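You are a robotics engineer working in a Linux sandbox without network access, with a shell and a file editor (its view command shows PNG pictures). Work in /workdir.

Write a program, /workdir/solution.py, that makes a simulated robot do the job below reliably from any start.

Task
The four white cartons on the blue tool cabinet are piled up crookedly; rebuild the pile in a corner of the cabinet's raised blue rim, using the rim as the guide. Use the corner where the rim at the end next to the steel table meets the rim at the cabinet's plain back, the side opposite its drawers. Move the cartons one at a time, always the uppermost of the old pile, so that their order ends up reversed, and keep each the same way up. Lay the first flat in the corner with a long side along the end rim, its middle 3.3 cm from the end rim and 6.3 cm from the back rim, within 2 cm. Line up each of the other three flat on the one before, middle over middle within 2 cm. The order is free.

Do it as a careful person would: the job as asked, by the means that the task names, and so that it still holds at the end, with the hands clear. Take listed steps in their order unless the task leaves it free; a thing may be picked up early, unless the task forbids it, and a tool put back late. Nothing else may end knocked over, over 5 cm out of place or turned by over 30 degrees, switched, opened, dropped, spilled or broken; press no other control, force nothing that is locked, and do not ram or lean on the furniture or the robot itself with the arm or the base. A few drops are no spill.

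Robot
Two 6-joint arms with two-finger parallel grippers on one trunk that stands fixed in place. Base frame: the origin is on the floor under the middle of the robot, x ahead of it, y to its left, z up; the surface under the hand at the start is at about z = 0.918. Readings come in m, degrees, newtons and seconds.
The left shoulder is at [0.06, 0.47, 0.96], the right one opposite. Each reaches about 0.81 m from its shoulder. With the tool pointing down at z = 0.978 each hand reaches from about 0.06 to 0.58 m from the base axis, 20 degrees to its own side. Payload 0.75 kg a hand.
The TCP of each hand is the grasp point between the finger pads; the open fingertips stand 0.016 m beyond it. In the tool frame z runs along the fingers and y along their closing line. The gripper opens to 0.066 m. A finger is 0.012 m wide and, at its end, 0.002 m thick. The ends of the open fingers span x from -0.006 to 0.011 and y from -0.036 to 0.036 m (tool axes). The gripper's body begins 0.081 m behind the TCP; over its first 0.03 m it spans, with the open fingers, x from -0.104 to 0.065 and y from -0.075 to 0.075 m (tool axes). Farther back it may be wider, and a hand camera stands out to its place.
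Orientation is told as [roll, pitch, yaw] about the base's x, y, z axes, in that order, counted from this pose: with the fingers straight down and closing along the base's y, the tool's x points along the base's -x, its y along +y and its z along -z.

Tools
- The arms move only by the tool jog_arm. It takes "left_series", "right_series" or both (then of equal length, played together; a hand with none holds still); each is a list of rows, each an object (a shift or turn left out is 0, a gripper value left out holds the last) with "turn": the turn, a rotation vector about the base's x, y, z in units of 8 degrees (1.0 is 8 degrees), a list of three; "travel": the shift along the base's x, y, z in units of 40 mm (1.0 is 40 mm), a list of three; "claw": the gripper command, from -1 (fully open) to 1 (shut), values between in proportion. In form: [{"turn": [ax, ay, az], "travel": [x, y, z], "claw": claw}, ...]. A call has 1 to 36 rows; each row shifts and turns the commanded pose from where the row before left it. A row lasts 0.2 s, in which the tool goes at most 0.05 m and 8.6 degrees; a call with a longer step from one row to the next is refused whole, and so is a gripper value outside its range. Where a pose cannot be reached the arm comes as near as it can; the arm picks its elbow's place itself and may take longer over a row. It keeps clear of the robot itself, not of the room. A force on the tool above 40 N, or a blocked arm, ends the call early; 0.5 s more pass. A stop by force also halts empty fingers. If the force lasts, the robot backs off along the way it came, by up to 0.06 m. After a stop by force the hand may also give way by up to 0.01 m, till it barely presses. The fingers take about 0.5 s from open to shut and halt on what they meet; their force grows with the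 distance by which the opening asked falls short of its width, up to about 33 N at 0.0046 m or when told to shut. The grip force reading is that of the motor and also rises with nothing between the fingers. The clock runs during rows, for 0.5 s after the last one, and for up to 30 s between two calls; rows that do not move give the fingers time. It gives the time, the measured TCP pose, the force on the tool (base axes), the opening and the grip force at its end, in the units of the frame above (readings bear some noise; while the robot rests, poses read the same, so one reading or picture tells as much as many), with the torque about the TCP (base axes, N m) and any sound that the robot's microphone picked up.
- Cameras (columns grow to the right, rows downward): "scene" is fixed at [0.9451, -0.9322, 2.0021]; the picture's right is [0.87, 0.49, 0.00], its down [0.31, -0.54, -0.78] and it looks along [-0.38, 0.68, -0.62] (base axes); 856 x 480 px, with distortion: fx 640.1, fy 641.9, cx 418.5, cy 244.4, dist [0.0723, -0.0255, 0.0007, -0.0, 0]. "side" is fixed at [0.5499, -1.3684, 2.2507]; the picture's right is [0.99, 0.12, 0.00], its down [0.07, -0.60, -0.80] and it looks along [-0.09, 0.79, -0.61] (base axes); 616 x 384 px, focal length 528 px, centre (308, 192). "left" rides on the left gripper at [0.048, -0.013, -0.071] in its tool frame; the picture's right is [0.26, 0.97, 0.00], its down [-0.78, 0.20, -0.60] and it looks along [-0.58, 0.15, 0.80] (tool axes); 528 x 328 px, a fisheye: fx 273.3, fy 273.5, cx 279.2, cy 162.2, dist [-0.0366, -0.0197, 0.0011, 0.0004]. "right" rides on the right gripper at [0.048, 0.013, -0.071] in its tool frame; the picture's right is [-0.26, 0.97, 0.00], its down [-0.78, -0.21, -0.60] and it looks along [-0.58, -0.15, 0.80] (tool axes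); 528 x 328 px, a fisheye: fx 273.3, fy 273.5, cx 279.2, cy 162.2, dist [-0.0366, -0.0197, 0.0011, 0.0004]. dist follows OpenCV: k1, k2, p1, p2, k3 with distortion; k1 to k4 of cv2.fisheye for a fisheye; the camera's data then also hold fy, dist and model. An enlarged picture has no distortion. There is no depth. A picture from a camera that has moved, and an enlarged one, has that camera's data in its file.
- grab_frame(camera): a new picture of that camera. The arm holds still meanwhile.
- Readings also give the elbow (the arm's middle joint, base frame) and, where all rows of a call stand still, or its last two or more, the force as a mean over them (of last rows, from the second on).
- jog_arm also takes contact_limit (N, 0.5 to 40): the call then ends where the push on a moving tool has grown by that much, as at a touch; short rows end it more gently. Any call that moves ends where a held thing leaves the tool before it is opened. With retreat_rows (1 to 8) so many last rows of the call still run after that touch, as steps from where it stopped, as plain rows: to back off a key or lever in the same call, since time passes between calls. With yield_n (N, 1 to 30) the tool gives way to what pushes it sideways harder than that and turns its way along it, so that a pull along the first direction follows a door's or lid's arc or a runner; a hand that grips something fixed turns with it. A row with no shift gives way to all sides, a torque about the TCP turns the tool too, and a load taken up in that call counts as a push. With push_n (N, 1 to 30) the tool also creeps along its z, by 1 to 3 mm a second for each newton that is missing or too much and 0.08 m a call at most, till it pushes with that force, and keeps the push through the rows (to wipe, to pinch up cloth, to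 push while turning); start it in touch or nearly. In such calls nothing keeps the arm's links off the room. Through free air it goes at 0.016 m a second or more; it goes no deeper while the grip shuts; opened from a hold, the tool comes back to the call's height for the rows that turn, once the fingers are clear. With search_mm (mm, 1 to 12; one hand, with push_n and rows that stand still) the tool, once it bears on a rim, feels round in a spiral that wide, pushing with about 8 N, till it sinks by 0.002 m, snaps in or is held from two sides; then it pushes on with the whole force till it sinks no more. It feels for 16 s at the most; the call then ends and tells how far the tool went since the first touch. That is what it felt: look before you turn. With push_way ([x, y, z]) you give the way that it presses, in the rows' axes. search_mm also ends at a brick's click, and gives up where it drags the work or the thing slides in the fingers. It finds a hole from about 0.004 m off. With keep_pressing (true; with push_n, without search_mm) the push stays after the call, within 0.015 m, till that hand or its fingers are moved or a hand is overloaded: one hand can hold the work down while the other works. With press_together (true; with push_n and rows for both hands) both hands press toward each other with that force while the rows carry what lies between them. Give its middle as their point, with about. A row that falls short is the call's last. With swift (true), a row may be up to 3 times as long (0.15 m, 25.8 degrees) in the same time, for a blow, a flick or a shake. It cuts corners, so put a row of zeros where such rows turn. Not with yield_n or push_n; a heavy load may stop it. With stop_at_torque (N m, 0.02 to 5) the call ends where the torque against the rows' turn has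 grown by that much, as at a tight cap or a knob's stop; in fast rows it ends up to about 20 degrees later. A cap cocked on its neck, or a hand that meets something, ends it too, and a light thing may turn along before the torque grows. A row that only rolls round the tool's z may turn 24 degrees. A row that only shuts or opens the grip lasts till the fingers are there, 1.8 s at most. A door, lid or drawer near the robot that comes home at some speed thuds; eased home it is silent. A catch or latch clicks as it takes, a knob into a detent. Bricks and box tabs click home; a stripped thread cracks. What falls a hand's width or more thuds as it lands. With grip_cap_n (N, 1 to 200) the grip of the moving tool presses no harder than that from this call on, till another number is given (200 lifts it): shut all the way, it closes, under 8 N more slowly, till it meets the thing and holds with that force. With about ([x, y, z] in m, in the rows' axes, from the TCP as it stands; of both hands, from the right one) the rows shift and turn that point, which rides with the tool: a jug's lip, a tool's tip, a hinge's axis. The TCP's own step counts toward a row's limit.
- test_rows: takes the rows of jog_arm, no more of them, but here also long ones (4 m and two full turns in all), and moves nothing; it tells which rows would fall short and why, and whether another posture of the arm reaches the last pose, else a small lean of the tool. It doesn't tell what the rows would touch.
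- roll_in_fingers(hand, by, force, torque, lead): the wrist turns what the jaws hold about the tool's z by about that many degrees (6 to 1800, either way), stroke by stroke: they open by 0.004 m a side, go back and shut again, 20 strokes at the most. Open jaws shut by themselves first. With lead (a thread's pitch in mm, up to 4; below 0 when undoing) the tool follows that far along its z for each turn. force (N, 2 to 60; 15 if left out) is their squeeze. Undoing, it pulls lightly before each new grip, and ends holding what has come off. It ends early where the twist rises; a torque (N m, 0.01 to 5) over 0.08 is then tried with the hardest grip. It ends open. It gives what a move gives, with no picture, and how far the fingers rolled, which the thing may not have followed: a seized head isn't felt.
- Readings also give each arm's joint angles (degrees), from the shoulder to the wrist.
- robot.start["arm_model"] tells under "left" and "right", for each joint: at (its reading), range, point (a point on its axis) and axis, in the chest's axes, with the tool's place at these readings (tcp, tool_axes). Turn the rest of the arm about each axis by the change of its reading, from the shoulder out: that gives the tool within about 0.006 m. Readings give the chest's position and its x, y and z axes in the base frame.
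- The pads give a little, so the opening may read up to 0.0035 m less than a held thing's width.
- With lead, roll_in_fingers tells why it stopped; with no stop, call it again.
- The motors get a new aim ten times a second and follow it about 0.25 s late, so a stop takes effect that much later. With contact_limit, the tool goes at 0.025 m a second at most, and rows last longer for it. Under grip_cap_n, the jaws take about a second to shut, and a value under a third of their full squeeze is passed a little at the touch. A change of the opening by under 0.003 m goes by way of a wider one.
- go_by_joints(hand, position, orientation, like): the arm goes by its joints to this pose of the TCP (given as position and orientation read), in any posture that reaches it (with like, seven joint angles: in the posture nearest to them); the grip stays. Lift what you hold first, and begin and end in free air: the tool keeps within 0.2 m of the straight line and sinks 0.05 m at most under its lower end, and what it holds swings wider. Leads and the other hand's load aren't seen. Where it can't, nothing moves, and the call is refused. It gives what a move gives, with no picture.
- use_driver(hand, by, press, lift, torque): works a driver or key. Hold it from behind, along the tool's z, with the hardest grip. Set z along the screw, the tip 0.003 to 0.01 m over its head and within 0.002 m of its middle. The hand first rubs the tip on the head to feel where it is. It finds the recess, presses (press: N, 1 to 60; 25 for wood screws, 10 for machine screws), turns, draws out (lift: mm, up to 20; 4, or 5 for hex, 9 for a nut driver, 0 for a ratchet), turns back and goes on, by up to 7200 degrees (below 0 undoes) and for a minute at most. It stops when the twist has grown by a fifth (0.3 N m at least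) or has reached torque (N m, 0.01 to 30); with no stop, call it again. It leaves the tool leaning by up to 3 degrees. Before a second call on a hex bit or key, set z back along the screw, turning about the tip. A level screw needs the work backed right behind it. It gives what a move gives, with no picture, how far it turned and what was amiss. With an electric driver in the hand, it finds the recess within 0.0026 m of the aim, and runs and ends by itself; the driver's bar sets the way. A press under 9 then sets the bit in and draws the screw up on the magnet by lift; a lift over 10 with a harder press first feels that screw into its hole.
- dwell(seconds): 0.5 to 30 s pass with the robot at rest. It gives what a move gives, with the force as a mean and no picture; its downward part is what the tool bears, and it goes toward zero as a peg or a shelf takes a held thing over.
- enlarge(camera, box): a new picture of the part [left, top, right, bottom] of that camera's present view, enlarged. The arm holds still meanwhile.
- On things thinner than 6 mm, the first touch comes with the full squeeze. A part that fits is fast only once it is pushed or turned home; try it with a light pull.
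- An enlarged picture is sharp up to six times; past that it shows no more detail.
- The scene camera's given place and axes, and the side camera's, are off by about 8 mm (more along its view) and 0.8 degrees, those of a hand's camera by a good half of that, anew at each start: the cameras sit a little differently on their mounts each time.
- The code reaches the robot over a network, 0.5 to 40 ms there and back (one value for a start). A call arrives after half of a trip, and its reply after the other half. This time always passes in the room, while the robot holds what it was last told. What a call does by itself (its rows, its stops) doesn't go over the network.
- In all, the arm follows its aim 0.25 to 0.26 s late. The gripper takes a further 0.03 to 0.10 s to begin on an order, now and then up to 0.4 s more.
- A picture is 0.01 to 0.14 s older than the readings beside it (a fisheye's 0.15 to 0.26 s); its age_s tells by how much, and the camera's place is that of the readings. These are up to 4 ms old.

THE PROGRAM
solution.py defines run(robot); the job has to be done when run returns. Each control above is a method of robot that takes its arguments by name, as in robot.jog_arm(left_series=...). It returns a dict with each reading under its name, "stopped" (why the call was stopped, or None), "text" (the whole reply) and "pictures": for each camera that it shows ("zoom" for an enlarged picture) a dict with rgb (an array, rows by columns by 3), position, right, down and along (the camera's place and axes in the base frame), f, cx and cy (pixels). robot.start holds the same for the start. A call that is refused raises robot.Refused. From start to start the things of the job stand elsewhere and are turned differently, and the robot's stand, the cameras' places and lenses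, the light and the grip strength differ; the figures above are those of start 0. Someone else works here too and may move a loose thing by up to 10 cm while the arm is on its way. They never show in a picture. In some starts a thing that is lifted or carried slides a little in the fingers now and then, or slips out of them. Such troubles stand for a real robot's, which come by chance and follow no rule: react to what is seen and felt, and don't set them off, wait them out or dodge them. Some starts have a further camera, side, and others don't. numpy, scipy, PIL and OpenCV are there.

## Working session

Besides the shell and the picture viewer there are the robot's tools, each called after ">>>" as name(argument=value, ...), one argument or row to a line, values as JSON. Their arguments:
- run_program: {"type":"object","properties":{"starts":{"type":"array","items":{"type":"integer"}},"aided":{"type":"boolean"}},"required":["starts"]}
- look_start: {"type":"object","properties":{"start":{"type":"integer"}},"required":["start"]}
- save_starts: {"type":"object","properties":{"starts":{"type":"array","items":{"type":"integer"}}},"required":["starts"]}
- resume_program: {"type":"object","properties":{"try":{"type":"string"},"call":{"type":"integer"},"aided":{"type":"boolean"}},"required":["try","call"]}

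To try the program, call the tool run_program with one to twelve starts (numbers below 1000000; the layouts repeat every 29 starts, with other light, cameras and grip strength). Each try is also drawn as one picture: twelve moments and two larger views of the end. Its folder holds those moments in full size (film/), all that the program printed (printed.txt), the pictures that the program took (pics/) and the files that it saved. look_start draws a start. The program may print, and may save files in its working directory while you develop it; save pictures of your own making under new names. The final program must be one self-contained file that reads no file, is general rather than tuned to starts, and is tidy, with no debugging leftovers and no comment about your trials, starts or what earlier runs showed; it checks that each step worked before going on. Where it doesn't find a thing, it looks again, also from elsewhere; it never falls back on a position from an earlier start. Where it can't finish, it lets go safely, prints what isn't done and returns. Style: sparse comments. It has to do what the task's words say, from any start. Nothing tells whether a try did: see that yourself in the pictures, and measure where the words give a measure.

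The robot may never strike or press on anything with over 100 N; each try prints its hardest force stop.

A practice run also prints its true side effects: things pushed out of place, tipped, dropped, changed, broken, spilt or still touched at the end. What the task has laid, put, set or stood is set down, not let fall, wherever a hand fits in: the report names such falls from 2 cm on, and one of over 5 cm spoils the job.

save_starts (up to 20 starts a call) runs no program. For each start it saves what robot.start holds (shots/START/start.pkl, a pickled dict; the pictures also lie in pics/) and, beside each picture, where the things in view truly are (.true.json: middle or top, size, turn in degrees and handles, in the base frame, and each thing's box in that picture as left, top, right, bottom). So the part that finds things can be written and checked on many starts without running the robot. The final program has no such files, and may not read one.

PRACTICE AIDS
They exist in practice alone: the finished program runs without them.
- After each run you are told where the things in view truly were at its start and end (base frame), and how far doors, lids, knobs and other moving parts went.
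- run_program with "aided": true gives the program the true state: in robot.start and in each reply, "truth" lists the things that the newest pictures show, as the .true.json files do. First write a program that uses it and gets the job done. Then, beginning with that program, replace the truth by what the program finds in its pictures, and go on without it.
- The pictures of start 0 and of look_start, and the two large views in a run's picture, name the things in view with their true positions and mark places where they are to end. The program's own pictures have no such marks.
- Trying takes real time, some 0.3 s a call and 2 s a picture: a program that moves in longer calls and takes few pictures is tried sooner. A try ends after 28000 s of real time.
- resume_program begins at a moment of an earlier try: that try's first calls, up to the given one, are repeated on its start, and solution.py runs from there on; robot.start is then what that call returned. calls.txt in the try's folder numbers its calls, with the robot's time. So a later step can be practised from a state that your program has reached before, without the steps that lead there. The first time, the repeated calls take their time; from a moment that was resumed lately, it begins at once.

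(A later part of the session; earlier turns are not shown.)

```bash
cd /workdir; show(){ awk -F'[][ ]+' -v a=$2 -v b=$3 '$2>=a && $2<=b' runs/$1/dbg.txt | cut -c1-${4:-210}; echo; }; show 012_start45 420 434 330; show 012_start50 246 257 330; show 012_start40 171 193 200
```

```text
[420 730.0]    follow left by -155 -116 125 miss 0.1 -4.0 5.7 rot 0.2 -0.5 -0.4 bend 24 n 3
[424 731.0] watch_load 0.6s 100/19 0/0 0/0 84/6 90/73 | 100/76 99/87 99/145 97/164 83/162 | 40/49 80/68 86/122 94/130 84/134  err 11.0 -1.4 -3.1 r 2.0 1.1 0.9  vs truth -1.2 -0.1 0.8 yaw 0.3 tilt 1.7/2
[425 733.6]    follow left by -2 2 -20 miss 0.1 0.7 -6.9 rot 0.7 0.5 -0.1 bend 27 n 1
[426 735.2]    follow left by -0 -1 7 miss 0.2 -0.5 2.5 rot -0.1 -0.4 -0.0 bend 25 n 1
[428 736.2] watch_load 0.1s 100/18 0/0 0/0 100/9 88/72  err 10.9 -1.0 -2.9 r 1.8 0.7 1.4  vs truth -0.7 1.0 -0.1 yaw 0.7 tilt 0.8/0
[429 738.3] !! jog_arm stopped in row 6 (left hand): the force on the tool passed its limit at 40 N (the readings are from after the stop); the commanded pose is now the measured one | time_s: 738.3 / left_position: [0.3632, -0.0772, 1.0545] / left_orientation: [-7.2, -51.5, 1.9] / left_contact_force: [-6.3, 23.0, -6.3] / left_f
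[429 738.3] TROUBLE the left arm was stopped in row 6 (left hand): the force on the tool passed its limit at 40 N (the readings are from after the stop); the commanded pose is now the measured one
[429 738.3]    follow left by 0 0 -19 miss -0.4 -0.4 12.1 rot -0.2 0.2 0.2 bend 27 n 1
[430 739.7] !! jog_arm stopped in row 3 (left hand): the force on the tool passed its limit at 40 N (the readings are from after the stop); the commanded pose is now the measured one | time_s: 739.7 / left_position: [0.3638, -0.0732, 1.0496] / left_orientation: [-6.3, -51.0, 1.4] / left_contact_force: [-8.4, 33.3, -10.2] / left_
[430 739.7] TROUBLE the left arm was stopped in row 3 (left hand): the force on the tool passed its limit at 40 N (the readings are from after the stop); the commanded pose is now the measured one
[430 739.7]    follow left by 59 129 -100 miss -58.2 -125.4 95.1 rot 0.3 -0.0 0.5 bend 29 n 3
[431 743.8]    follow left by 58 125 -95 miss -2.7 0.1 -3.1 rot 0.1 0.2 0.2 bend 80 n 2

[246 448.2] confirm 1.4s 99/249 93/50 97/69 96/92 99/97 | 92/176 66/47 73/73 87/85 97/67 | 100/240 99/100 95/139 98/173 91/195 | 85/107 70/86 67/134 78/159 93/130  vs truth -0.1 0.1 -0.0 yaw -0.9 tilt 0.0/0
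[246 448.2] confirm 0.3s 99/249 93/50 97/70 96/92 99/97 | 92/176 70/47 73/73 87/85 97/68 | 100/240 99/100 93/138 98/173 88/195 | 85/107 68/86 70/134 77/159 93/131  vs truth -1.2 0.3 -0.0 yaw -0.9 tilt 0.0/0
[246 448.2] confirm 0.4s 99/249 93/50 97/69 96/92 99/97 | 92/176 64/47 74/73 87/85 97/68 | 100/240 97/99 93/138 98/173 89/195 | 85/107 64/87 70/134 78/159 92/131  vs truth -1.1 1.4 0.0 yaw -0.7 tilt 0.0/0
[246 448.2] confirm 1.4s 99/249 93/50 97/69 96/92 99/97 | 92/176 64/47 74/73 87/85 97/67 | 100/240 97/99 94/138 98/173 89/195 | 85/107 65/88 71/134 78/159 93/130  vs truth 0.5 0.9 -0.0 yaw -0.1 tilt 0.0/0
[246 448.2]    label 0.75 0.78 U 
[246 448.2] search 32.4s   vs truth 0.5 0.9 -0.0 yaw -0.1 tilt 0.0/0
[246 448.2]   cab 0.490 0.282 0.890 0.5
[246 448.2]    0.335 -0.020 0.910 179.8 U  vs truth -1.1 1.4 0.0 yaw -0.7 tilt 0.0/0
[246 448.2]    0.335 -0.019 0.950 -0.3 U  vs truth -1.2 0.3 -0.0 yaw -0.9 tilt 0.0/0
[246 448.2]    0.335 -0.018 0.990 -179.3 U  vs truth -0.1 0.1 -0.0 yaw -0.9 tilt 0.0/0
[246 448.2]    0.452 0.069 0.910 1.4 U  vs truth 0.5 0.9 -0.0 yaw -0.1 tilt 0.0/0
[246 448.2] PLAN 1.2s #3 left grip 30/-40/-5/15 from 0.452 0.069 0.910 1 U to 0.334 -0.018 1.030 1 U direct
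[247 485.9]    follow left by 342 -301 -191 miss -2.9 2.8 -16.9 rot 1.1 1.1 -0.4 bend 54 n 1
[249 486.9] watch 0.3s 100/60 0/0 0/0 0/0 65/63  err -27.7 7.0 -0.4 r -1.5 0.6 1.5  vs truth -41.3 3.3 -0.0 yaw 0.1 tilt 0.0/0
[250 490.1]    follow left by 66 -38 -14 miss 0.2 -1.4 -4.9 rot 0.1 0.3 -0.1 bend 17 n 1
[251 491.5]    follow left by -0 1 5 miss 0.3 0.5 0.7 rot -0.0 -0.3 0.3 bend 18 n 1
[253 492.5] watch 0.3s 99/54 0/0 0/0 0/0 100/91  err -20.7 5.5 -0.1 r -1.4 0.8 1.6  vs truth -9.7 1.5 -0.0 yaw 0.5 tilt 0.0/0
[254 494.9]    follow left by 25 0 -1 miss -24.0 16.0 -47.8 rot 5.3 5.8 0.1 bend 15 n 1
[255 497.0] !! jog_arm stopped in row 8 (left hand): the force on the tool passed its limit at 40 N (the readings are from after the stop); the commanded pose is now the measured one | time_s: 497.0 / left_position: [0.5474, 0.0451, 0.9097] / left_orientation: [2.7, -24.4, -5.4] / left_contact_force: [18.9, -20.5, 7.8] / left_ft
[255 497.0] TROUBLE the left arm was stopped in row 8 (left hand): the force on the tool passed its limit at 40 N (the readings are from after the stop); the commanded pose is now the measured one
[255 497.0]    follow left by 24 -16 48 miss -23.6 15.6 -47.8 rot 5.7 6.0 -0.4 bend 13 n 1
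[256 499.4]    follow left by -19 19 50 miss 0.3 -0.8 -4.1 rot 0.5 0.5 0.0 bend 25 n 1
[257 503.7]    follow left by -378 302 204 miss 2.9 -0.5 20.3 rot -1.0 -1.4 0.6 bend 87 n 1

[171 326.5] confirm 0.8s 98/191 90/144 97/162 72/150 75/163 | 89/210 99/103 94/110 96/98 96/116  vs truth -3.9 4.2 -2.2 yaw 0.6 tilt 0.6/0
[171 326.5] PLAN FAIL 1.3s None
[171 326.5] PLAN 0.2s #3 left grip -15/20/5/15 from 0.491 0.038 0.910 1 U to 0.400 0.291 0.910 -180 U RELAY
[172 337.9]    follow left by -63 -123 1 miss -0.3 -0.2 -8.0 rot 3.8 4.6 0.8 bend 3 n 1
[174 338.9] watch 0.1s 77/72 6/10 40/99 99/42 100/121  err -0.3 -25.1 1.8 r 0.3 -1.2 -2.3  vs truth -1.3 -0.6 -0.0 yaw -0.7 tilt 0.0/0
[175 339.8]    follow left by 5 -0 -21 miss -12.5 7.5 18.5 rot 6.0 6.1 2.1 bend 0 n 1
[176 340.7]    follow left by 13 -7 -19 miss -14.7 9.5 5.0 rot 7.5 7.5 2.0 bend 3 n 1
[177 341.6]    follow left by 15 -9 -5 miss -16.1 11.2 10.4 rot 7.5 7.6 2.1 bend 3 n 1
[179 342.6] watch 0.4s 68/66 55/49 56/80 97/25 99/107  err -1.1 -26.1 1.3 r 0.5 -1.2 -2.9  vs truth -2.3 -1.4 -0.0 yaw -1.3 tilt 0.0/0
[180 343.9]    follow left by 16 -11 -8 miss -17.0 12.4 2.4 rot 8.9 8.3 2.1 bend 0 n 1
[181 344.6]    follow left by 17 -12 -2 miss -22.0 17.0 8.3 rot 9.7 9.2 2.5 bend 3 n 1
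[182 345.3]    follow left by 22 -17 -8 miss -24.5 19.4 -5.4 rot 11.4 10.8 2.5 bend 3 n 1
[184 346.3] watch 0.1s 96/47 71/81 38/65 94/12 99/104  err -0.6 -26.8 1.6 r 0.3 -1.2 -2.7  vs truth -1.9 -2.9 -0.0 yaw -1.1 tilt 0.0/0
[185 347.4]    follow left by 24 -20 5 miss -27.9 23.6 1.9 rot 11.9 11.3 3.1 bend 2 n 1
[186 348.1]    follow left by 28 -24 -2 miss -33.4 28.9 -4.8 rot 13.7 13.2 3.2 bend 6 n 1
[187 348.9]    follow left by 33 -29 5 miss -42.5 37.4 -2.7 rot 16.4 15.7 4.0 bend 0 n 1
[189 349.9] watch 0.2s 100/44 94/130 60/33 0/0 99/133  err 1.6 -27.8 1.3 r 0.1 -0.7 -2.4  vs truth -0.3 -3.7 -0.0 yaw -0.4 tilt 0.0/0
[189 349.9] TROUBLE the fingers do not line up with the carton
[190 351.2]    follow left by -26 26 50 miss 10.3 -11.4 -48.2 rot 4.5 4.3 1.2 bend 2 n 1
[191 352.4] !! jog_arm stopped in row 3 (left hand): the force on the tool passed its limit at 46 N (the readings are from after the stop); the commanded pose is now the measured one | time_s: 352.4 /
[191 352.4] TROUBLE the left arm was stopped in row 3 (left hand): the force on the tool passed its limit at 46 N (the readings are from after the stop); the commanded pose is now the measured one
[191 352.4]    follow left by -314 282 204 miss 304.0 -273.7 -202.0 rot -12.3 29.4 -174.7 bend 6 n 1
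[192 354.9]    follow left by -25 25 50 miss 1.3 -0.6 -2.0 rot 0.2 0.2 -0.2 bend 25 n 1
[193 361.1]    follow left by -281 249 154 miss 0.0 0.1 12.0 rot 0.9 0.9 -0.0 bend 91 n 1
```

```bash
cd /workdir && ls && wc -l src/*.py && cat build && cat src/p2_arm.py
```

```text
__pycache__
build
dev
pics
py
runs
shots
solution.py
src
src_v1
src_v2
start0
view
  610 src/p1_vision.py
  223 src/p2_arm.py
  215 src/p3_scene.py
  315 src/p4_plan.py
  283 src/p5_job.py
 1646 total
#!/bin/bash
cd /workdir
cat src/p*.py > solution.py
if [ -n "$1" ]; then echo "VERBOSE=$1" >> solution.py; cat dev/debug_tail.py >> solution.py; fi
python3 -m py_compile solution.py && wc -l solution.py


SHOULDERS = {"left": np.array([0.06, 0.47, 0.96]), "right": np.array([0.06, -0.47, 0.96])}
UPPER_ARM, FOREARM, WRIST = 0.3059, 0.3, 0.2
# Joint order: base turn, upper arm from upright, elbow bend, wrist roll, wrist bend, tool roll.
PLAN_LIMITS = np.array([[-150, -60, 20, -150, 12, -160], [150, 76, 150, 150, 121, 160]]) * DEG
AIM_LIMITS = np.array([[-172, -88, 12, -172, -100, -172], [172, 80, 162, 172, 124, 172]]) * DEG
# How far the joints may be from their readings, followed by the spread of the shoulder's place.
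OFFSET_SPREAD = np.r_[np.array([0.9, 0.15, 0.15, 2.3, 1.1, 2.0]) * DEG, spread((0.01, 0.01, 0.003), 0.4)]
OPEN_GAP = 0.066
PAD = np.array([0.0035, 0.0, 0.016])
# Sizes and middles of the finger rail, the hand camera, the housing opposite it and the wrist.
HAND_PARTS = (((0.07, 0.152, 0.045), (0, 0, -0.0925)), ((0.036, 0.056, 0.034), (0.048, 0, -0.083)),
              ((0.09, 0.056, 0.055), (-0.075, 0, -0.1025)), ((0.074, 0.074, 0.115), (0, 0, -0.1675)))


class Trouble(Exception):
    """A step went wrong; the job can go on after a new look."""


class Halt(Exception):
    """The job cannot go on."""


def about(axis, angles):
    angles = np.asarray(angles, float)
    return turn(np.outer(angles.ravel(), axis)).reshape(angles.shape + (3, 3))


def limited(vector, length):
    return unit(vector) * min(norm(vector), length)


def joint_angles(hand, R, t):
    wrist = t - WRIST * R[..., 2] - SHOULDERS[hand]
    bend = np.arccos(np.clip((norm(wrist) ** 2 - UPPER_ARM ** 2 - FOREARM ** 2) / (2 * UPPER_ARM * FOREARM), -1, 1))
    base = np.arctan2(wrist[..., 1], wrist[..., 0])
    lift = (np.arctan2(norm(wrist[..., :2]), wrist[..., 2])
            - np.arctan2(FOREARM * np.sin(bend), UPPER_ARM + FOREARM * np.cos(bend)))
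    M = np.swapaxes(about(EZ, base) @ about(EY, lift + bend), -1, -2) @ R
    return np.stack([base, lift, bend, np.arctan2(M[..., 1, 2], M[..., 0, 2]), np.arccos(np.clip(M[..., 2, 2], -1, 1)),
                     np.arctan2(M[..., 2, 1], -M[..., 2, 0])], -1)


def links(hand, q):
    """Axes and far end of the upper arm, the forearm and the tool."""
    q = np.moveaxis(q, -1, 0)
    upper = about(EZ, q[0]) @ about(EY, q[1])
    fore = upper @ about(EY, q[2])
    tool = fore @ about(EZ, q[3]) @ about(EY, q[4]) @ about(EZ, q[5])
    elbow = SHOULDERS[hand] + UPPER_ARM * upper[..., 2]
    wrist = elbow + FOREARM * fore[..., 2]
    return (upper, elbow), (fore, wrist), (tool, wrist + WRIST * tool[..., 2])


def joint_room(q):
    return np.minimum(q - PLAN_LIMITS[0], PLAN_LIMITS[1] - q).min(-1)


def friction_lag(q):
    """How far each joint trails its aim while it turns; at the shoulder this grows with the reach."""
    reach = np.abs(UPPER_ARM * np.sin(q[..., 1]) + FOREARM * np.sin(q[..., 1] + q[..., 2]))
    return np.stack(np.broadcast_arrays(0.1, 0.2 + 2.1 * reach, 0.3, 0.12, 0.2, 0.1), -1) * DEG


def paced(q, rows):
    """A path of joint angles resampled row by row, with a soft start and stop; rows is what each step may take."""
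    effort = np.r_[0, np.cumsum(np.maximum(rows, np.abs(np.diff(q, axis=0)).max(1) / (8 * DEG)))]
    count = int(effort[-1] + min(effort[-1], 2)) + 1
    speed = np.minimum(1, np.minimum(np.arange(count) + 0.5, count - 0.5 - np.arange(count)) / 2)
    times = np.r_[0, np.cumsum(speed)] / speed.sum() * effort[-1]
    return np.stack([np.interp(times, effort, column) for column in q.T], -1)


def with_lead(q):
    """Aims that run ahead of each joint by what friction holds it back, and ease off at the end."""
    aims, sense = [], np.zeros(6)
    for i, lag in enumerate(friction_lag(q)):
        ahead = q[i:] - q[i]
        clear = np.abs(ahead) > 0.2 * lag
        sense = np.where(clear.any(0), np.sign(ahead[clear.argmax(0), range(6)]), sense)
        aims.append(q[i] + sense * lag)
    return np.array([*aims, aims[-1], q[-1]])


def camera_frame(picture):
    axes = np.array([picture["right"], picture["down"], picture["along"]]).T
    return Frame(turn(rotvec(axes)), picture["position"])


class Arm:
    """One arm. Its tool frame is where the pictures put the tool, which is not quite where the motors do."""

    def __init__(self, robot, hand):
        self.robot, self.hand = robot, hand
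        self.tool = Frame()
        self.sightings = {}
        self.offsets = np.zeros(6)
        self.rest = Frame()
        self.mount = None
        self.load = None
        self.read(robot.start)
        self.aim = self.reading

    def read(self, reply):
        R = Rotation.from_euler("xyz", reply[self.hand + "_orientation"], degrees=True).as_matrix() @ TOOL_DOWN
        self.reading = Frame(R, reply[self.hand + "_position"])
        self.q = joint_angles(self.hand, self.reading.R, self.reading.t)
        self.gap = reply[self.hand + "_finger_gap"]
        self.tool.R, self.tool.t = self.pose_at(self.q)

    def pose_at(self, q):
        R, t = links(self.hand, q + self.offsets)[2]
        return self.rest.R @ R, t + self.rest.t

    def joints_for(self, R, t):
        return joint_angles(self.hand, self.rest.R.T @ R, t - self.rest.t) - self.offsets

    def accept_tool(self):
        """Explains the tool poses seen so far by offsets of the joints, and keeps what is left of the latest."""
        R, t = links(self.hand, self.q + 1e-5 * np.eye(6))[2]
        slopes = np.c_[t - self.reading.t, rotvec(R @ self.reading.R.T)].T / 1e-5
        seen = np.r_[self.tool.t - self.reading.t, rotvec(self.tool.R @ self.reading.R.T)]
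        self.sightings[tuple(np.rint(self.q / 0.4))] = np.c_[slopes, np.eye(6), seen] / spread(0.002, 0.35)[:, None]
        rows = np.concatenate([*self.sightings.values(), np.c_[np.diag(1 / OFFSET_SPREAD), np.zeros(12)]])
        self.offsets = np.linalg.lstsq(rows[:, :-1], rows[:, -1], rcond=None)[0][:6]
        R, t = links(self.hand, self.q + self.offsets)[2]
        self.rest = Frame(self.tool.R @ R.T, self.tool.t - t)

    def boxes(self):
        R, t = self.tool.pose()
        fingers = [((0.03, 0.02, 0.097), (0, side * (self.gap / 2 + 0.01), -0.0325)) for side in (-1, 1)]
        parts = [Box(size, R, t + R @ centre) for size, centre in (*fingers, *HAND_PARTS)]
        return parts + [Box((0.08, 0.08, 0.36), axes, end - 0.15 * axes[:, 2]) for axes, end in links(self.hand, self.q)[:2]]

    def holds(self):
        return self.gap > CARTON[2] - 0.008

    def check(self, reply):
        self.read(reply)
        if reply["stopped"]:
            self.aim = self.reading
            raise Trouble(f"the {self.hand} arm was {reply['stopped']}")
        if self.load is not None and not self.holds():
            raise Trouble("a carton has left the fingers")

    def jog(self, rows):
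        for first in range(0, len(rows), 36):
            self.check(self.robot.jog_arm(**{self.hand + "_series": rows[first:first + 36]}))

    def path(self, poses):
        """Close-set joint angles from here through the poses."""
        stops = [self.q] + [self.joints_for(pose.R, pose.t) for pose in poses]
        steps = (np.linspace(a, b, 3 + int(np.abs(b - a).max() / (1.5 * DEG)))[1:] for a, b in zip(stops, stops[1:]))
        return np.concatenate([[self.q], *steps])

    def follow(self, poses, pace=0.035):
        """Goes through the poses at pace metres a row, keeping the present sag of the arm under its aim."""
        sag = Frame(turn(limited(rotvec(self.aim.R @ self.reading.R.T), 4 * DEG)), limited(self.aim.t - self.reading.t, 0.025))
        q = self.path(poses)
        q = with_lead(paced(q, norm(np.diff(self.pose_at(q)[1], axis=0)) / pace))
        rows = []
        for R, t in zip(*links(self.hand, np.clip(q, *AIM_LIMITS))[2]):
            aim = Frame(sag.R @ R, t + sag.t)
            shift, swing = (aim.t - self.aim.t) / 0.04, rotvec(aim.R @ self.aim.R.T) / (8 * DEG)
            parts = 1 + int(max(norm(shift) / 1.2, norm(swing) / 1.05))
            rows += [{"travel": (shift / parts).tolist(), "turn": (swing / parts).tolist()}] * parts
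            self.aim = aim
        self.jog(rows)

    def shift(self, by, pace):
        self.follow([Frame(self.tool.R, self.tool.t + by)], pace)

    def settle(self, pose, tolerance, tries=3):
        for _ in range(tries):
            if norm(pose.t - self.tool.t) < tolerance and norm(rotvec(pose.R @ self.tool.R.T)) < 1.5 * DEG:
                break
            self.follow([pose], 0.012)

    def centre_on(self, carton, axis, tolerance):
        """Brings the pads over the carton's middle plane, if it can by the base joint, which has the least friction."""
        across, shoulder = carton.R @ axis, SHOULDERS[self.hand]
        for _ in range(4):
            pad = self.tool.to_room(PAD)
            off, lever = (pad - carton.t) @ across, np.cross(EZ, pad - shoulder) @ across
            if abs(off) < tolerance:
                break
            if abs(lever) > 0.15:
                swing = turn(EZ * -off / lever)
                self.follow([Frame(swing @ self.tool.R, shoulder + swing @ (self.tool.t - shoulder))])
            else:
                self.shift(-off * across, 0.012)

    def set_claw(self, claw):
        self.jog([{"claw": claw}] * 4)

    def let_go(self):
        carton, self.load = self.load, None
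        carton.attach(None)
        return carton

    def look(self):
        self.check(self.robot.dwell(seconds=0.5))
        picture = self.robot.grab_frame(camera=self.hand)["pictures"][self.hand]
        mount = self.mount
        if mount is None:
            mount = camera_frame(picture)
            mount.attach(self.reading)
        view = View(picture, Frame(mount.R, mount.t, self.tool))
        if self.mount is not None:
            view.hide_fingers(self.tool, self.gap)
        return view

    def calibrate(self):
        """Places the hand camera by the outline of the open fingers; gives the view, or None if they don't show well."""
        view = self.look()
        fit = Fit(lambda: finger_samples(view, self.tool, self.gap), {view.camera: spread(0.0045, 0.4)}).solve()
        share, count = fit.support(self.tool)
        if share < 0.7 or count < 20:
            return None
        self.mount = Frame(view.camera.R, view.camera.t)
        view.hide_fingers(self.tool, self.gap)
        return view
```

```bash
cd /workdir && cat src/p4_plan.py
```

```text
ENTRY = 0.012
HOVER = 0.04
LIFT = 0.03
REACH = 0.59
PUSH_GAP = 0.014


def hand_points(gap):
    finger = np.array([a + s * (b - a) for a, b in itertools.combinations(FINGER_HULL, 2) for s in (0.0, 0.3, 0.6, 1.0)])
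    finger = np.unique(finger + EY * gap / 2, axis=0)
    return np.concatenate([finger, finger * [1, -1, 1], *(surface(*part) for part in HAND_PARTS)])


HAND_POINTS = hand_points(OPEN_GAP)
CARTON_POINTS = surface(CARTON)


def clearance(arm, R, t, obstacles, points=HAND_POINTS):
    """The least distance of hand and arm from the obstacles at each of a row of tool poses."""
    hand = points @ np.swapaxes(R, 1, 2) + t[:, None]
    limbs = np.stack([end - back * axes[..., 2] for axes, end in links(arm.hand, arm.joints_for(R, t))[:2]
                      for back in np.arange(0, 0.3, 0.04)], 1)
    return np.min([np.minimum(box.distance(hand).min(1), box.distance(limbs).min(1) - 0.045) for box in obstacles], 0)


def raised(arm, pose, height):
    """The pose lifted, and drawn toward the shoulder as far as the arm's reach asks."""
    t = pose.t + EZ * height
    wrist = t - arm.rest.t - WRIST * (arm.rest.R.T @ pose.R)[:, 2] - SHOULDERS[arm.hand]
    excess = norm(wrist[:2]) - np.sqrt(max(REACH ** 2 - wrist[2] ** 2, 0))
    return Frame(pose.R, t - max(excess, 0) * unit(wrist * [1, 1, 0]))


def ways(arm, start, goal):
    """Ways to the goal: straight, sloping, over the top, round a corner, and with a step aside at either end."""
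    def over(a, b, level):
        return [raised(arm, pose, level - pose.t[2]) for pose in (a, b)] + [goal]

    low, high = sorted((start, goal), key=lambda pose: pose.t[2])
    top = high.t[2]
    yield [goal]
    for share, rise in grid((0.25, 0.4, 0.55, 0.7), (0.0, 0.015)):
        R = turn(share * rotvec(low.R @ high.R.T)) @ high.R
        yield [raised(arm, Frame(R, high.t + share * (low.t - high.t) * [1, 1, 0]), rise), goal]
    for rise in np.arange(0, 0.25, 0.03):
        yield over(start, goal, top + rise)
    for (near, far), share in itertools.product(((start, goal), (goal, start)), (0.6, 1.0)):
        yield [Frame(near.R, near.t + EY * share * (far.t - near.t)), goal]
    for length, rise, angle in grid((0.05, 0.1), (0.01, 0.05, 0.12), np.arange(8) * np.pi / 4):
        aside = length * turn(EZ * angle)[:, 0]
        yield over(Frame(start.R, start.t + aside), goal, top + rise)
        yield over(start, Frame(goal.R, goal.t + aside), top + rise)


def route(arm, goal, obstacles, wanted=0.03):
    """The first way to the goal that keeps its distance, or else the best one, bent till it keeps the most."""
    points = HAND_POINTS
    if arm.load is not None:
        points = np.concatenate([points, arm.tool.to_local(arm.load.to_room(CARTON_POINTS))])

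    def judged(way):
        q = arm.path(way)
        room = joint_room(q)
        if room.min() < min(0, room[0], room[-1]) - 2 * DEG:
            return np.inf, np.inf, False, way
        R, t = arm.pose_at(q)
        clear = clearance(arm, R, t, obstacles, points)
        # Next to a tight end the way may be as tight, but it has to widen from there.
        allowed = np.min([clear[i] + 0.15 * norm(t - t[i]) for i in (0, -1)], 0)
        short = np.maximum(np.minimum(wanted, allowed) - clear, 0)
        short = short.max() + short.mean()
        free = clear.min() > min(0.01, clear[0] - 0.003, clear[-1] - 0.003)
        return short + 0.02 * norm(np.diff(t, axis=0)).sum(), short, free, way

    best = (np.inf, np.inf, False, [goal])
    for way in ways(arm, Frame(*arm.tool.pose()), goal):
        outcome = judged(way)
        if outcome[1] < 0.005:
            return way
        best = min(best, outcome, key=lambda outcome: outcome[0])
    q = arm.path(best[-1])
    q, chance = q[np.linspace(0, len(q) - 1, 7).astype(int)[1:-1]], np.random.default_rng(0)
    bent = judged([*map(Frame, *arm.pose_at(q)), goal])
    for _ in range(300):
        bump = np.exp(-((np.arange(5) - chance.uniform(-1, 5)) / 1.2) ** 2)
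        trial = q + np.outer(bump, chance.normal(size=6) * [1, 1, 1.5, 2, 2, 2]) * chance.choice((1.5, 4)) * DEG
        outcome = judged([*map(Frame, *arm.pose_at(trial)), goal])
        if outcome[0] < bent[0]:
            q, bent = trial, outcome
        if bent[1] < 0.005:
            break
    *_, free, way = min(best, bent, key=lambda outcome: (not outcome[2], outcome[0]))
    if not free:
        raise Trouble(f"the {arm.hand} arm has no free way")
    return way


class Grips:
    """Ways to hold a carton, in its own frame: the tool's axes, the place of the pads and the axis between them."""

    def __init__(self, R, pad, across, cost):
        self.R, self.pad, self.across, self.cost = R, pad, across, cost

    @classmethod
    def every(cls):
        """On each of the four long faces, either way round: tilted, off the middle, leaning, deep or shallow."""
        pitch, offset, lean, depth = grid(np.arange(-15, 76, 5) * DEG, np.arange(-0.04, 0.041, 0.01),
                                          np.array([0, -5, 5]) * DEG, (0.021, 0.015)).T
        cost = (offset / 0.018) ** 2 + (lean / (3.5 * DEG)) ** 2 + (depth < 0.02)
        parts = []
        for roll, yaw in grid(np.arange(4) * np.pi / 2, (0, np.pi)):
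            face = np.rint(turn(EX * roll) @ turn(EZ * yaw))
            pad = np.outer(-offset, EX) + np.outer(half_height(face.T) - depth, EZ)
            parts.append((face @ about(EY, -pitch) @ TOOL_DOWN @ about(EX, lean), pad @ face.T,
                          np.tile(face[:, 1], (len(pad), 1)), cost))
        return cls(*(np.concatenate(column) for column in zip(*parts)))

    @classmethod
    def present(cls, arm):
        R = arm.load.R.T
        return cls(R[None], (R @ (PAD - arm.load.t))[None], np.rint(R[None, :, 1]), np.zeros(1))

    def __getitem__(self, which):
        return Grips(*(column[np.atleast_1d(which)] for column in (self.R, self.pad, self.across, self.cost)))

    def approach(self, R):
        """With the carton turned by R: how far the pads are under its upper face, and the way out per metre of rise."""
        up = up_axis(R.reshape(-1, 3, 3)[0])
        back = unit((self.R[..., 2] * self.across).sum(-1, keepdims=True) * self.across - self.R[..., 2])
        return np.abs(up) @ CARTON / 2 - self.pad @ up, (back + up) / np.maximum(1 + back @ up, 0.1)[:, None]

    def poses(self, R, t, above=None):
        """Tool poses for carton poses by grips: holding, or with the pads so far above the carton."""
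        depth, away = self.approach(R)
        pad = self.pad if above is None else self.pad + (depth + above)[:, None] * away
        return R[..., None, :, :] @ self.R, (pad - self.R @ PAD) @ np.swapaxes(R, -1, -2) + t[..., None, :]

    def on(self, carton, above=None):
        R, t = self.poses(carton.R, carton.t, above)
        return Frame(R[0], t[0])

    def awkwardness(self, R):
        """Grows with the tool's tilt on a carton turned by R; endless where the grip does not come from above."""
        up, depth = up_axis(R), self.approach(R)[0]
        pitch = np.arctan2(-self.R[..., 0] @ up, -self.R[..., 2] @ up) / DEG
        usable = (np.abs(self.across @ up) < 0.5) & (depth > 0.004) & (depth < 0.055) & (pitch > -62) & (pitch < 78)
        return np.where(usable, ((pitch - 15) / 42) ** 2 + (np.maximum(pitch - 45, 0) / 11) ** 2 + (depth / 0.04) ** 4, np.inf)

    def strain(self, arm, R, t):
        """Grows as the arm has to stretch; endless where it cannot reach."""
        q = np.stack([arm.joints_for(*self.poses(R, t, above)) for above in (None, ENTRY)])
        stretch = np.maximum(48 * DEG - q[..., 2].min(0), 0) / (12 * DEG)
        return np.where(joint_room(q).min(0) > 0, stretch ** 2, np.inf)

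    def fit(self, arm, carton, obstacles, margin=0.008):
        """Which of the grips get to the carton and away from it without touching anything."""
        free = np.arange(len(self.R))
        for above in (None, ENTRY, HOVER):
            if len(free):
                R, t = self[free].poses(carton.R, carton.t, above)
                free = free[(clearance(arm, R, t, obstacles) > margin) & (clearance(arm, R, t, [carton]) > -0.002)]
        return np.isin(np.arange(len(self.R)), free)


GRIPS = Grips.every()


def both_ways(carton):
    return [Box(CARTON, carton.R @ turn(EZ * angle), carton.t) for angle in (0, np.pi)]


def handy_grips(arm, poses, obstacles, most, lies=()):
    """The best grips that serve at all these poses of a carton, and also in these lies, with what each costs."""
    cost = GRIPS.cost + sum(GRIPS.awkwardness(R) for R in (*lies, *(pose.R for pose in poses)))
    usable = np.flatnonzero(np.isfinite(cost))
    for pose in poses:
        cost[usable] += GRIPS[usable].strain(arm, pose.R, pose.t)
    usable = np.argsort(cost)[:np.isfinite(cost).sum()]
    chosen = np.zeros(0, int)
    for first in range(0, len(usable), 40):
        some = usable[first:first + 40]
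        for pose in poses:
            some = some[GRIPS[some].fit(arm, pose, obstacles)]
        chosen = np.r_[chosen, some][:most]
        if len(chosen) == most:
            break
    return GRIPS[chosen], cost[chosen]


def direct_moves(scene, carton, goal):
    for arm, target in itertools.product(scene.arms, both_ways(goal)):
        grips, cost = handy_grips(arm, [carton, target], scene.obstacles(carton), 1)
        if len(cost):
            yield cost[0], arm, grips, target


def free_spots(scene, carton, lie):
    """Poses on the mat for a carton in this lie that keep off the rim, the corner and the other cartons."""
    table = grid(np.linspace(-0.17, 0.11, 9), np.linspace(-0.27, 0.27, 17), np.arange(0, 360, 15) * DEG)
    R = scene.cabinet.R @ about(EZ, table[:, 2]) @ lie
    t = scene.cabinet.to_room(np.c_[table[:, :2], np.full(len(table), half_height(lie))])
    outline = surface(CARTON, step=0.04) @ np.swapaxes(R, 1, 2) + t[:, None]
    free = scene.cabinet.over_mat(outline, -0.014).all(1)
    for other in (*scene.others(carton), scene.corner()):
        free &= other.distance(outline).min(1) > 0.05
    cost = (norm(t - carton.pose()[1]) / 0.3) ** 2 + np.sin(table[:, 2]) ** 2 + ~scene.cabinet.over_mat(outline, -0.04).all(1)
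    return R[free], t[free], cost[free]


def best_spot(spots, visits, obstacles):
    """The cheapest spot that each visit (arm, grips, their costs) can get at, with its cost and the first grip."""
    R, t, spot_cost = spots
    total = spot_cost + sum(cost.min(1) for _, _, cost in visits)
    for i in np.argsort(total)[:min(np.isfinite(total).sum(), 80)]:
        spot, chosen = Box(CARTON, R[i], t[i]), []
        for arm, grips, cost in visits:
            some = np.argsort(cost[i])[:min(np.isfinite(cost[i]).sum(), 6)]
            chosen += [(cost[i, j], arm, grips[j]) for j in some[grips[some].fit(arm, spot, obstacles)][:1]]
        if len(chosen) == len(visits):
            return spot_cost[i] + sum(choice[0] for choice in chosen), *chosen[0][1:], spot
    return None


def moves_aside(scene, carton, lie, onward):
    """Moves that set the carton on the mat in this lie, such that one more move gets it to one of onward (poses, lies)."""
    (R, t, spot_cost), obstacles = free_spots(scene, carton, lie), scene.obstacles(carton)
    if not onward:
        spot_cost = spot_cost + (norm(t - scene.corner().t) / 0.2) ** 2 + 9 * (norm(t - carton.t) < 0.06)

    def visits(ends):
        for arm, (poses, lies) in itertools.product(scene.arms, ends):
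            grips, cost = handy_grips(arm, poses, obstacles, 40, (lie, *lies))
            if len(cost):
                yield arm, grips, cost + grips.strain(arm, R, t)

    legs = [visits(ends) for ends in ([([carton], [])], onward) if ends]
    moves = (best_spot((R, t, spot_cost), pair, obstacles) for pair in itertools.product(*legs))
    return [move for move in moves if move is not None]


def plan_move(scene, carton, goal, detour):
    """The arm, the grip and the carton's next pose on its way to the goal, or just out of the way.

    A carton that has turned over is first stood on end, from where it can be laid the right way up.
    """
    moves, to_goal = [], []
    if goal is not None:
        moves, to_goal = list(direct_moves(scene, carton, goal)), [([pose], []) for pose in both_ways(goal)]
    if min((move[0] for move in moves), default=np.inf) > detour:
        moves += [(cost + detour, *rest) for cost, *rest in moves_aside(scene, carton, UPRIGHT, to_goal)]
    standing, as_it_is = [ON_END, ON_END.T], [levelled(carton.R)]
    for lies, onward in ((standing, to_goal), ([UPRIGHT], []), (standing, []),
                         (as_it_is, [([], [lie]) for lie in standing]), (as_it_is, [])):
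        moves = moves or [move for lie in lies for move in moves_aside(scene, carton, lie, onward)]
    return min(moves, key=lambda move: move[0])[1:] if moves else None


def strokes(scene, arm, carton, way):
    """Rows of tool poses that come down behind the carton and push it by way, each with its cost."""
    along = unit(way)
    reach = np.max((carton.t - carton.corners()) @ along)
    heading, pitch, lean, aside = grid(np.arange(-180, 180, 22.5) * DEG, np.arange(-30, 61, 15) * DEG,
                                       np.arange(-30, 31, 15) * DEG, (0, -0.008, 0.008)).T
    R = about(EZ, np.arctan2(along[1], along[0]) + heading) @ about(EX, lean) @ about(EY, -pitch) @ TOOL_DOWN
    touch = np.r_[carton.t[:2], MAT_Z + 0.023] - reach * along + np.outer(aside, np.cross(EZ, along)) - R @ PAD
    steps = [-0.02 * along + 0.07 * EZ, -0.02 * along, way / 2, way, way - 0.015 * along, way - 0.02 * along + 0.07 * EZ]
    cost = ((pitch / DEG - 15) / 40) ** 2 + (lean / (20 * DEG)) ** 2 + (aside / 0.005) ** 2 + 4 * np.sin(heading) ** 2
    free = np.flatnonzero(np.min([joint_room(arm.joints_for(R, touch + step)) for step in steps], 0) > 0)
    for i, step in enumerate(steps):
        obstacles = scene.obstacles(None if i < 2 else carton)
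        clear = clearance(arm, R[free], touch[free] + step, obstacles, hand_points(PUSH_GAP))
        cost[free] += (0.015 / np.maximum(clear, 0.001)) ** 2
        free = free[clear > 0.007]
    return [(cost[j], [Frame(R[j], touch[j] + step) for step in steps]) for j in free]


def plan_push(scene, carton):
    """The arm, the stroke and the shift that push a carton out of a spot too tight for a grip."""
    obstacles, pushes = scene.obstacles(carton), []
    outline = carton.to_room(CARTON_POINTS)
    along = unit(carton.R[:, 0] * [1, 1, 0])
    for sign in (-1, 1):
        for length in np.arange(0.01, 0.2, 0.01):
            way = sign * length * along
            if not scene.cabinet.over_mat(outline + way, 0.004).all() or any(
                    other.distance(outline + way).min() < min(other.distance(outline).min(), 0.002) - 0.004
                    for other in scene.others(carton)):
                break
            short = Box(CARTON, carton.R, carton.t + 0.8 * way)
            if length > 0.035 and any((handy_grips(arm, [short], obstacles, 1)[1] < 6).any() for arm in scene.arms):
                pushes += [(cost + length / 0.05, arm, poses, way) for arm in scene.arms
                           for cost, poses in strokes(scene, arm, carton, way)]
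                break
    return min(pushes, key=lambda push: push[0])[1:] if pushes else None


def parking(arm):
    shoulder = SHOULDERS[arm.hand]
    return Frame(TOOL_DOWN, shoulder + [0.07, -0.1 * np.sign(shoulder[1]), 0.2])


def lookouts(arm, target, obstacles, pitch=None):
    """Free tool poses from which the hand camera looks toward the target, the handiest first."""
    found = []
    for bearing, radius in grid(np.arange(-80, 81, 20) * DEG, (0.2, 0.3, 0.4)):
        wrist = SHOULDERS[arm.hand] + [radius * np.cos(bearing), radius * np.sin(bearing), 0.36]
        way = target - wrist
        tilt = np.clip(np.arctan2(norm(way[:2]), -way[2] - 0.13) - 37 * DEG, 0, None) if pitch is None else pitch
        R = turn(EZ * np.arctan2(way[1], way[0])) @ turn(-EY * tilt) @ TOOL_DOWN
        pose = Frame(R, wrist + WRIST * R[:, 2])
        if joint_room(arm.joints_for(R, pose.t)) > 0 and clearance(arm, R[None], pose.t[None], obstacles)[0] > 0.05:
            found.append((abs(norm(way[:2]) - 0.4) + radius / 2, pose))
    return [pose for _, pose in sorted(found, key=lambda f: f[0])]
```

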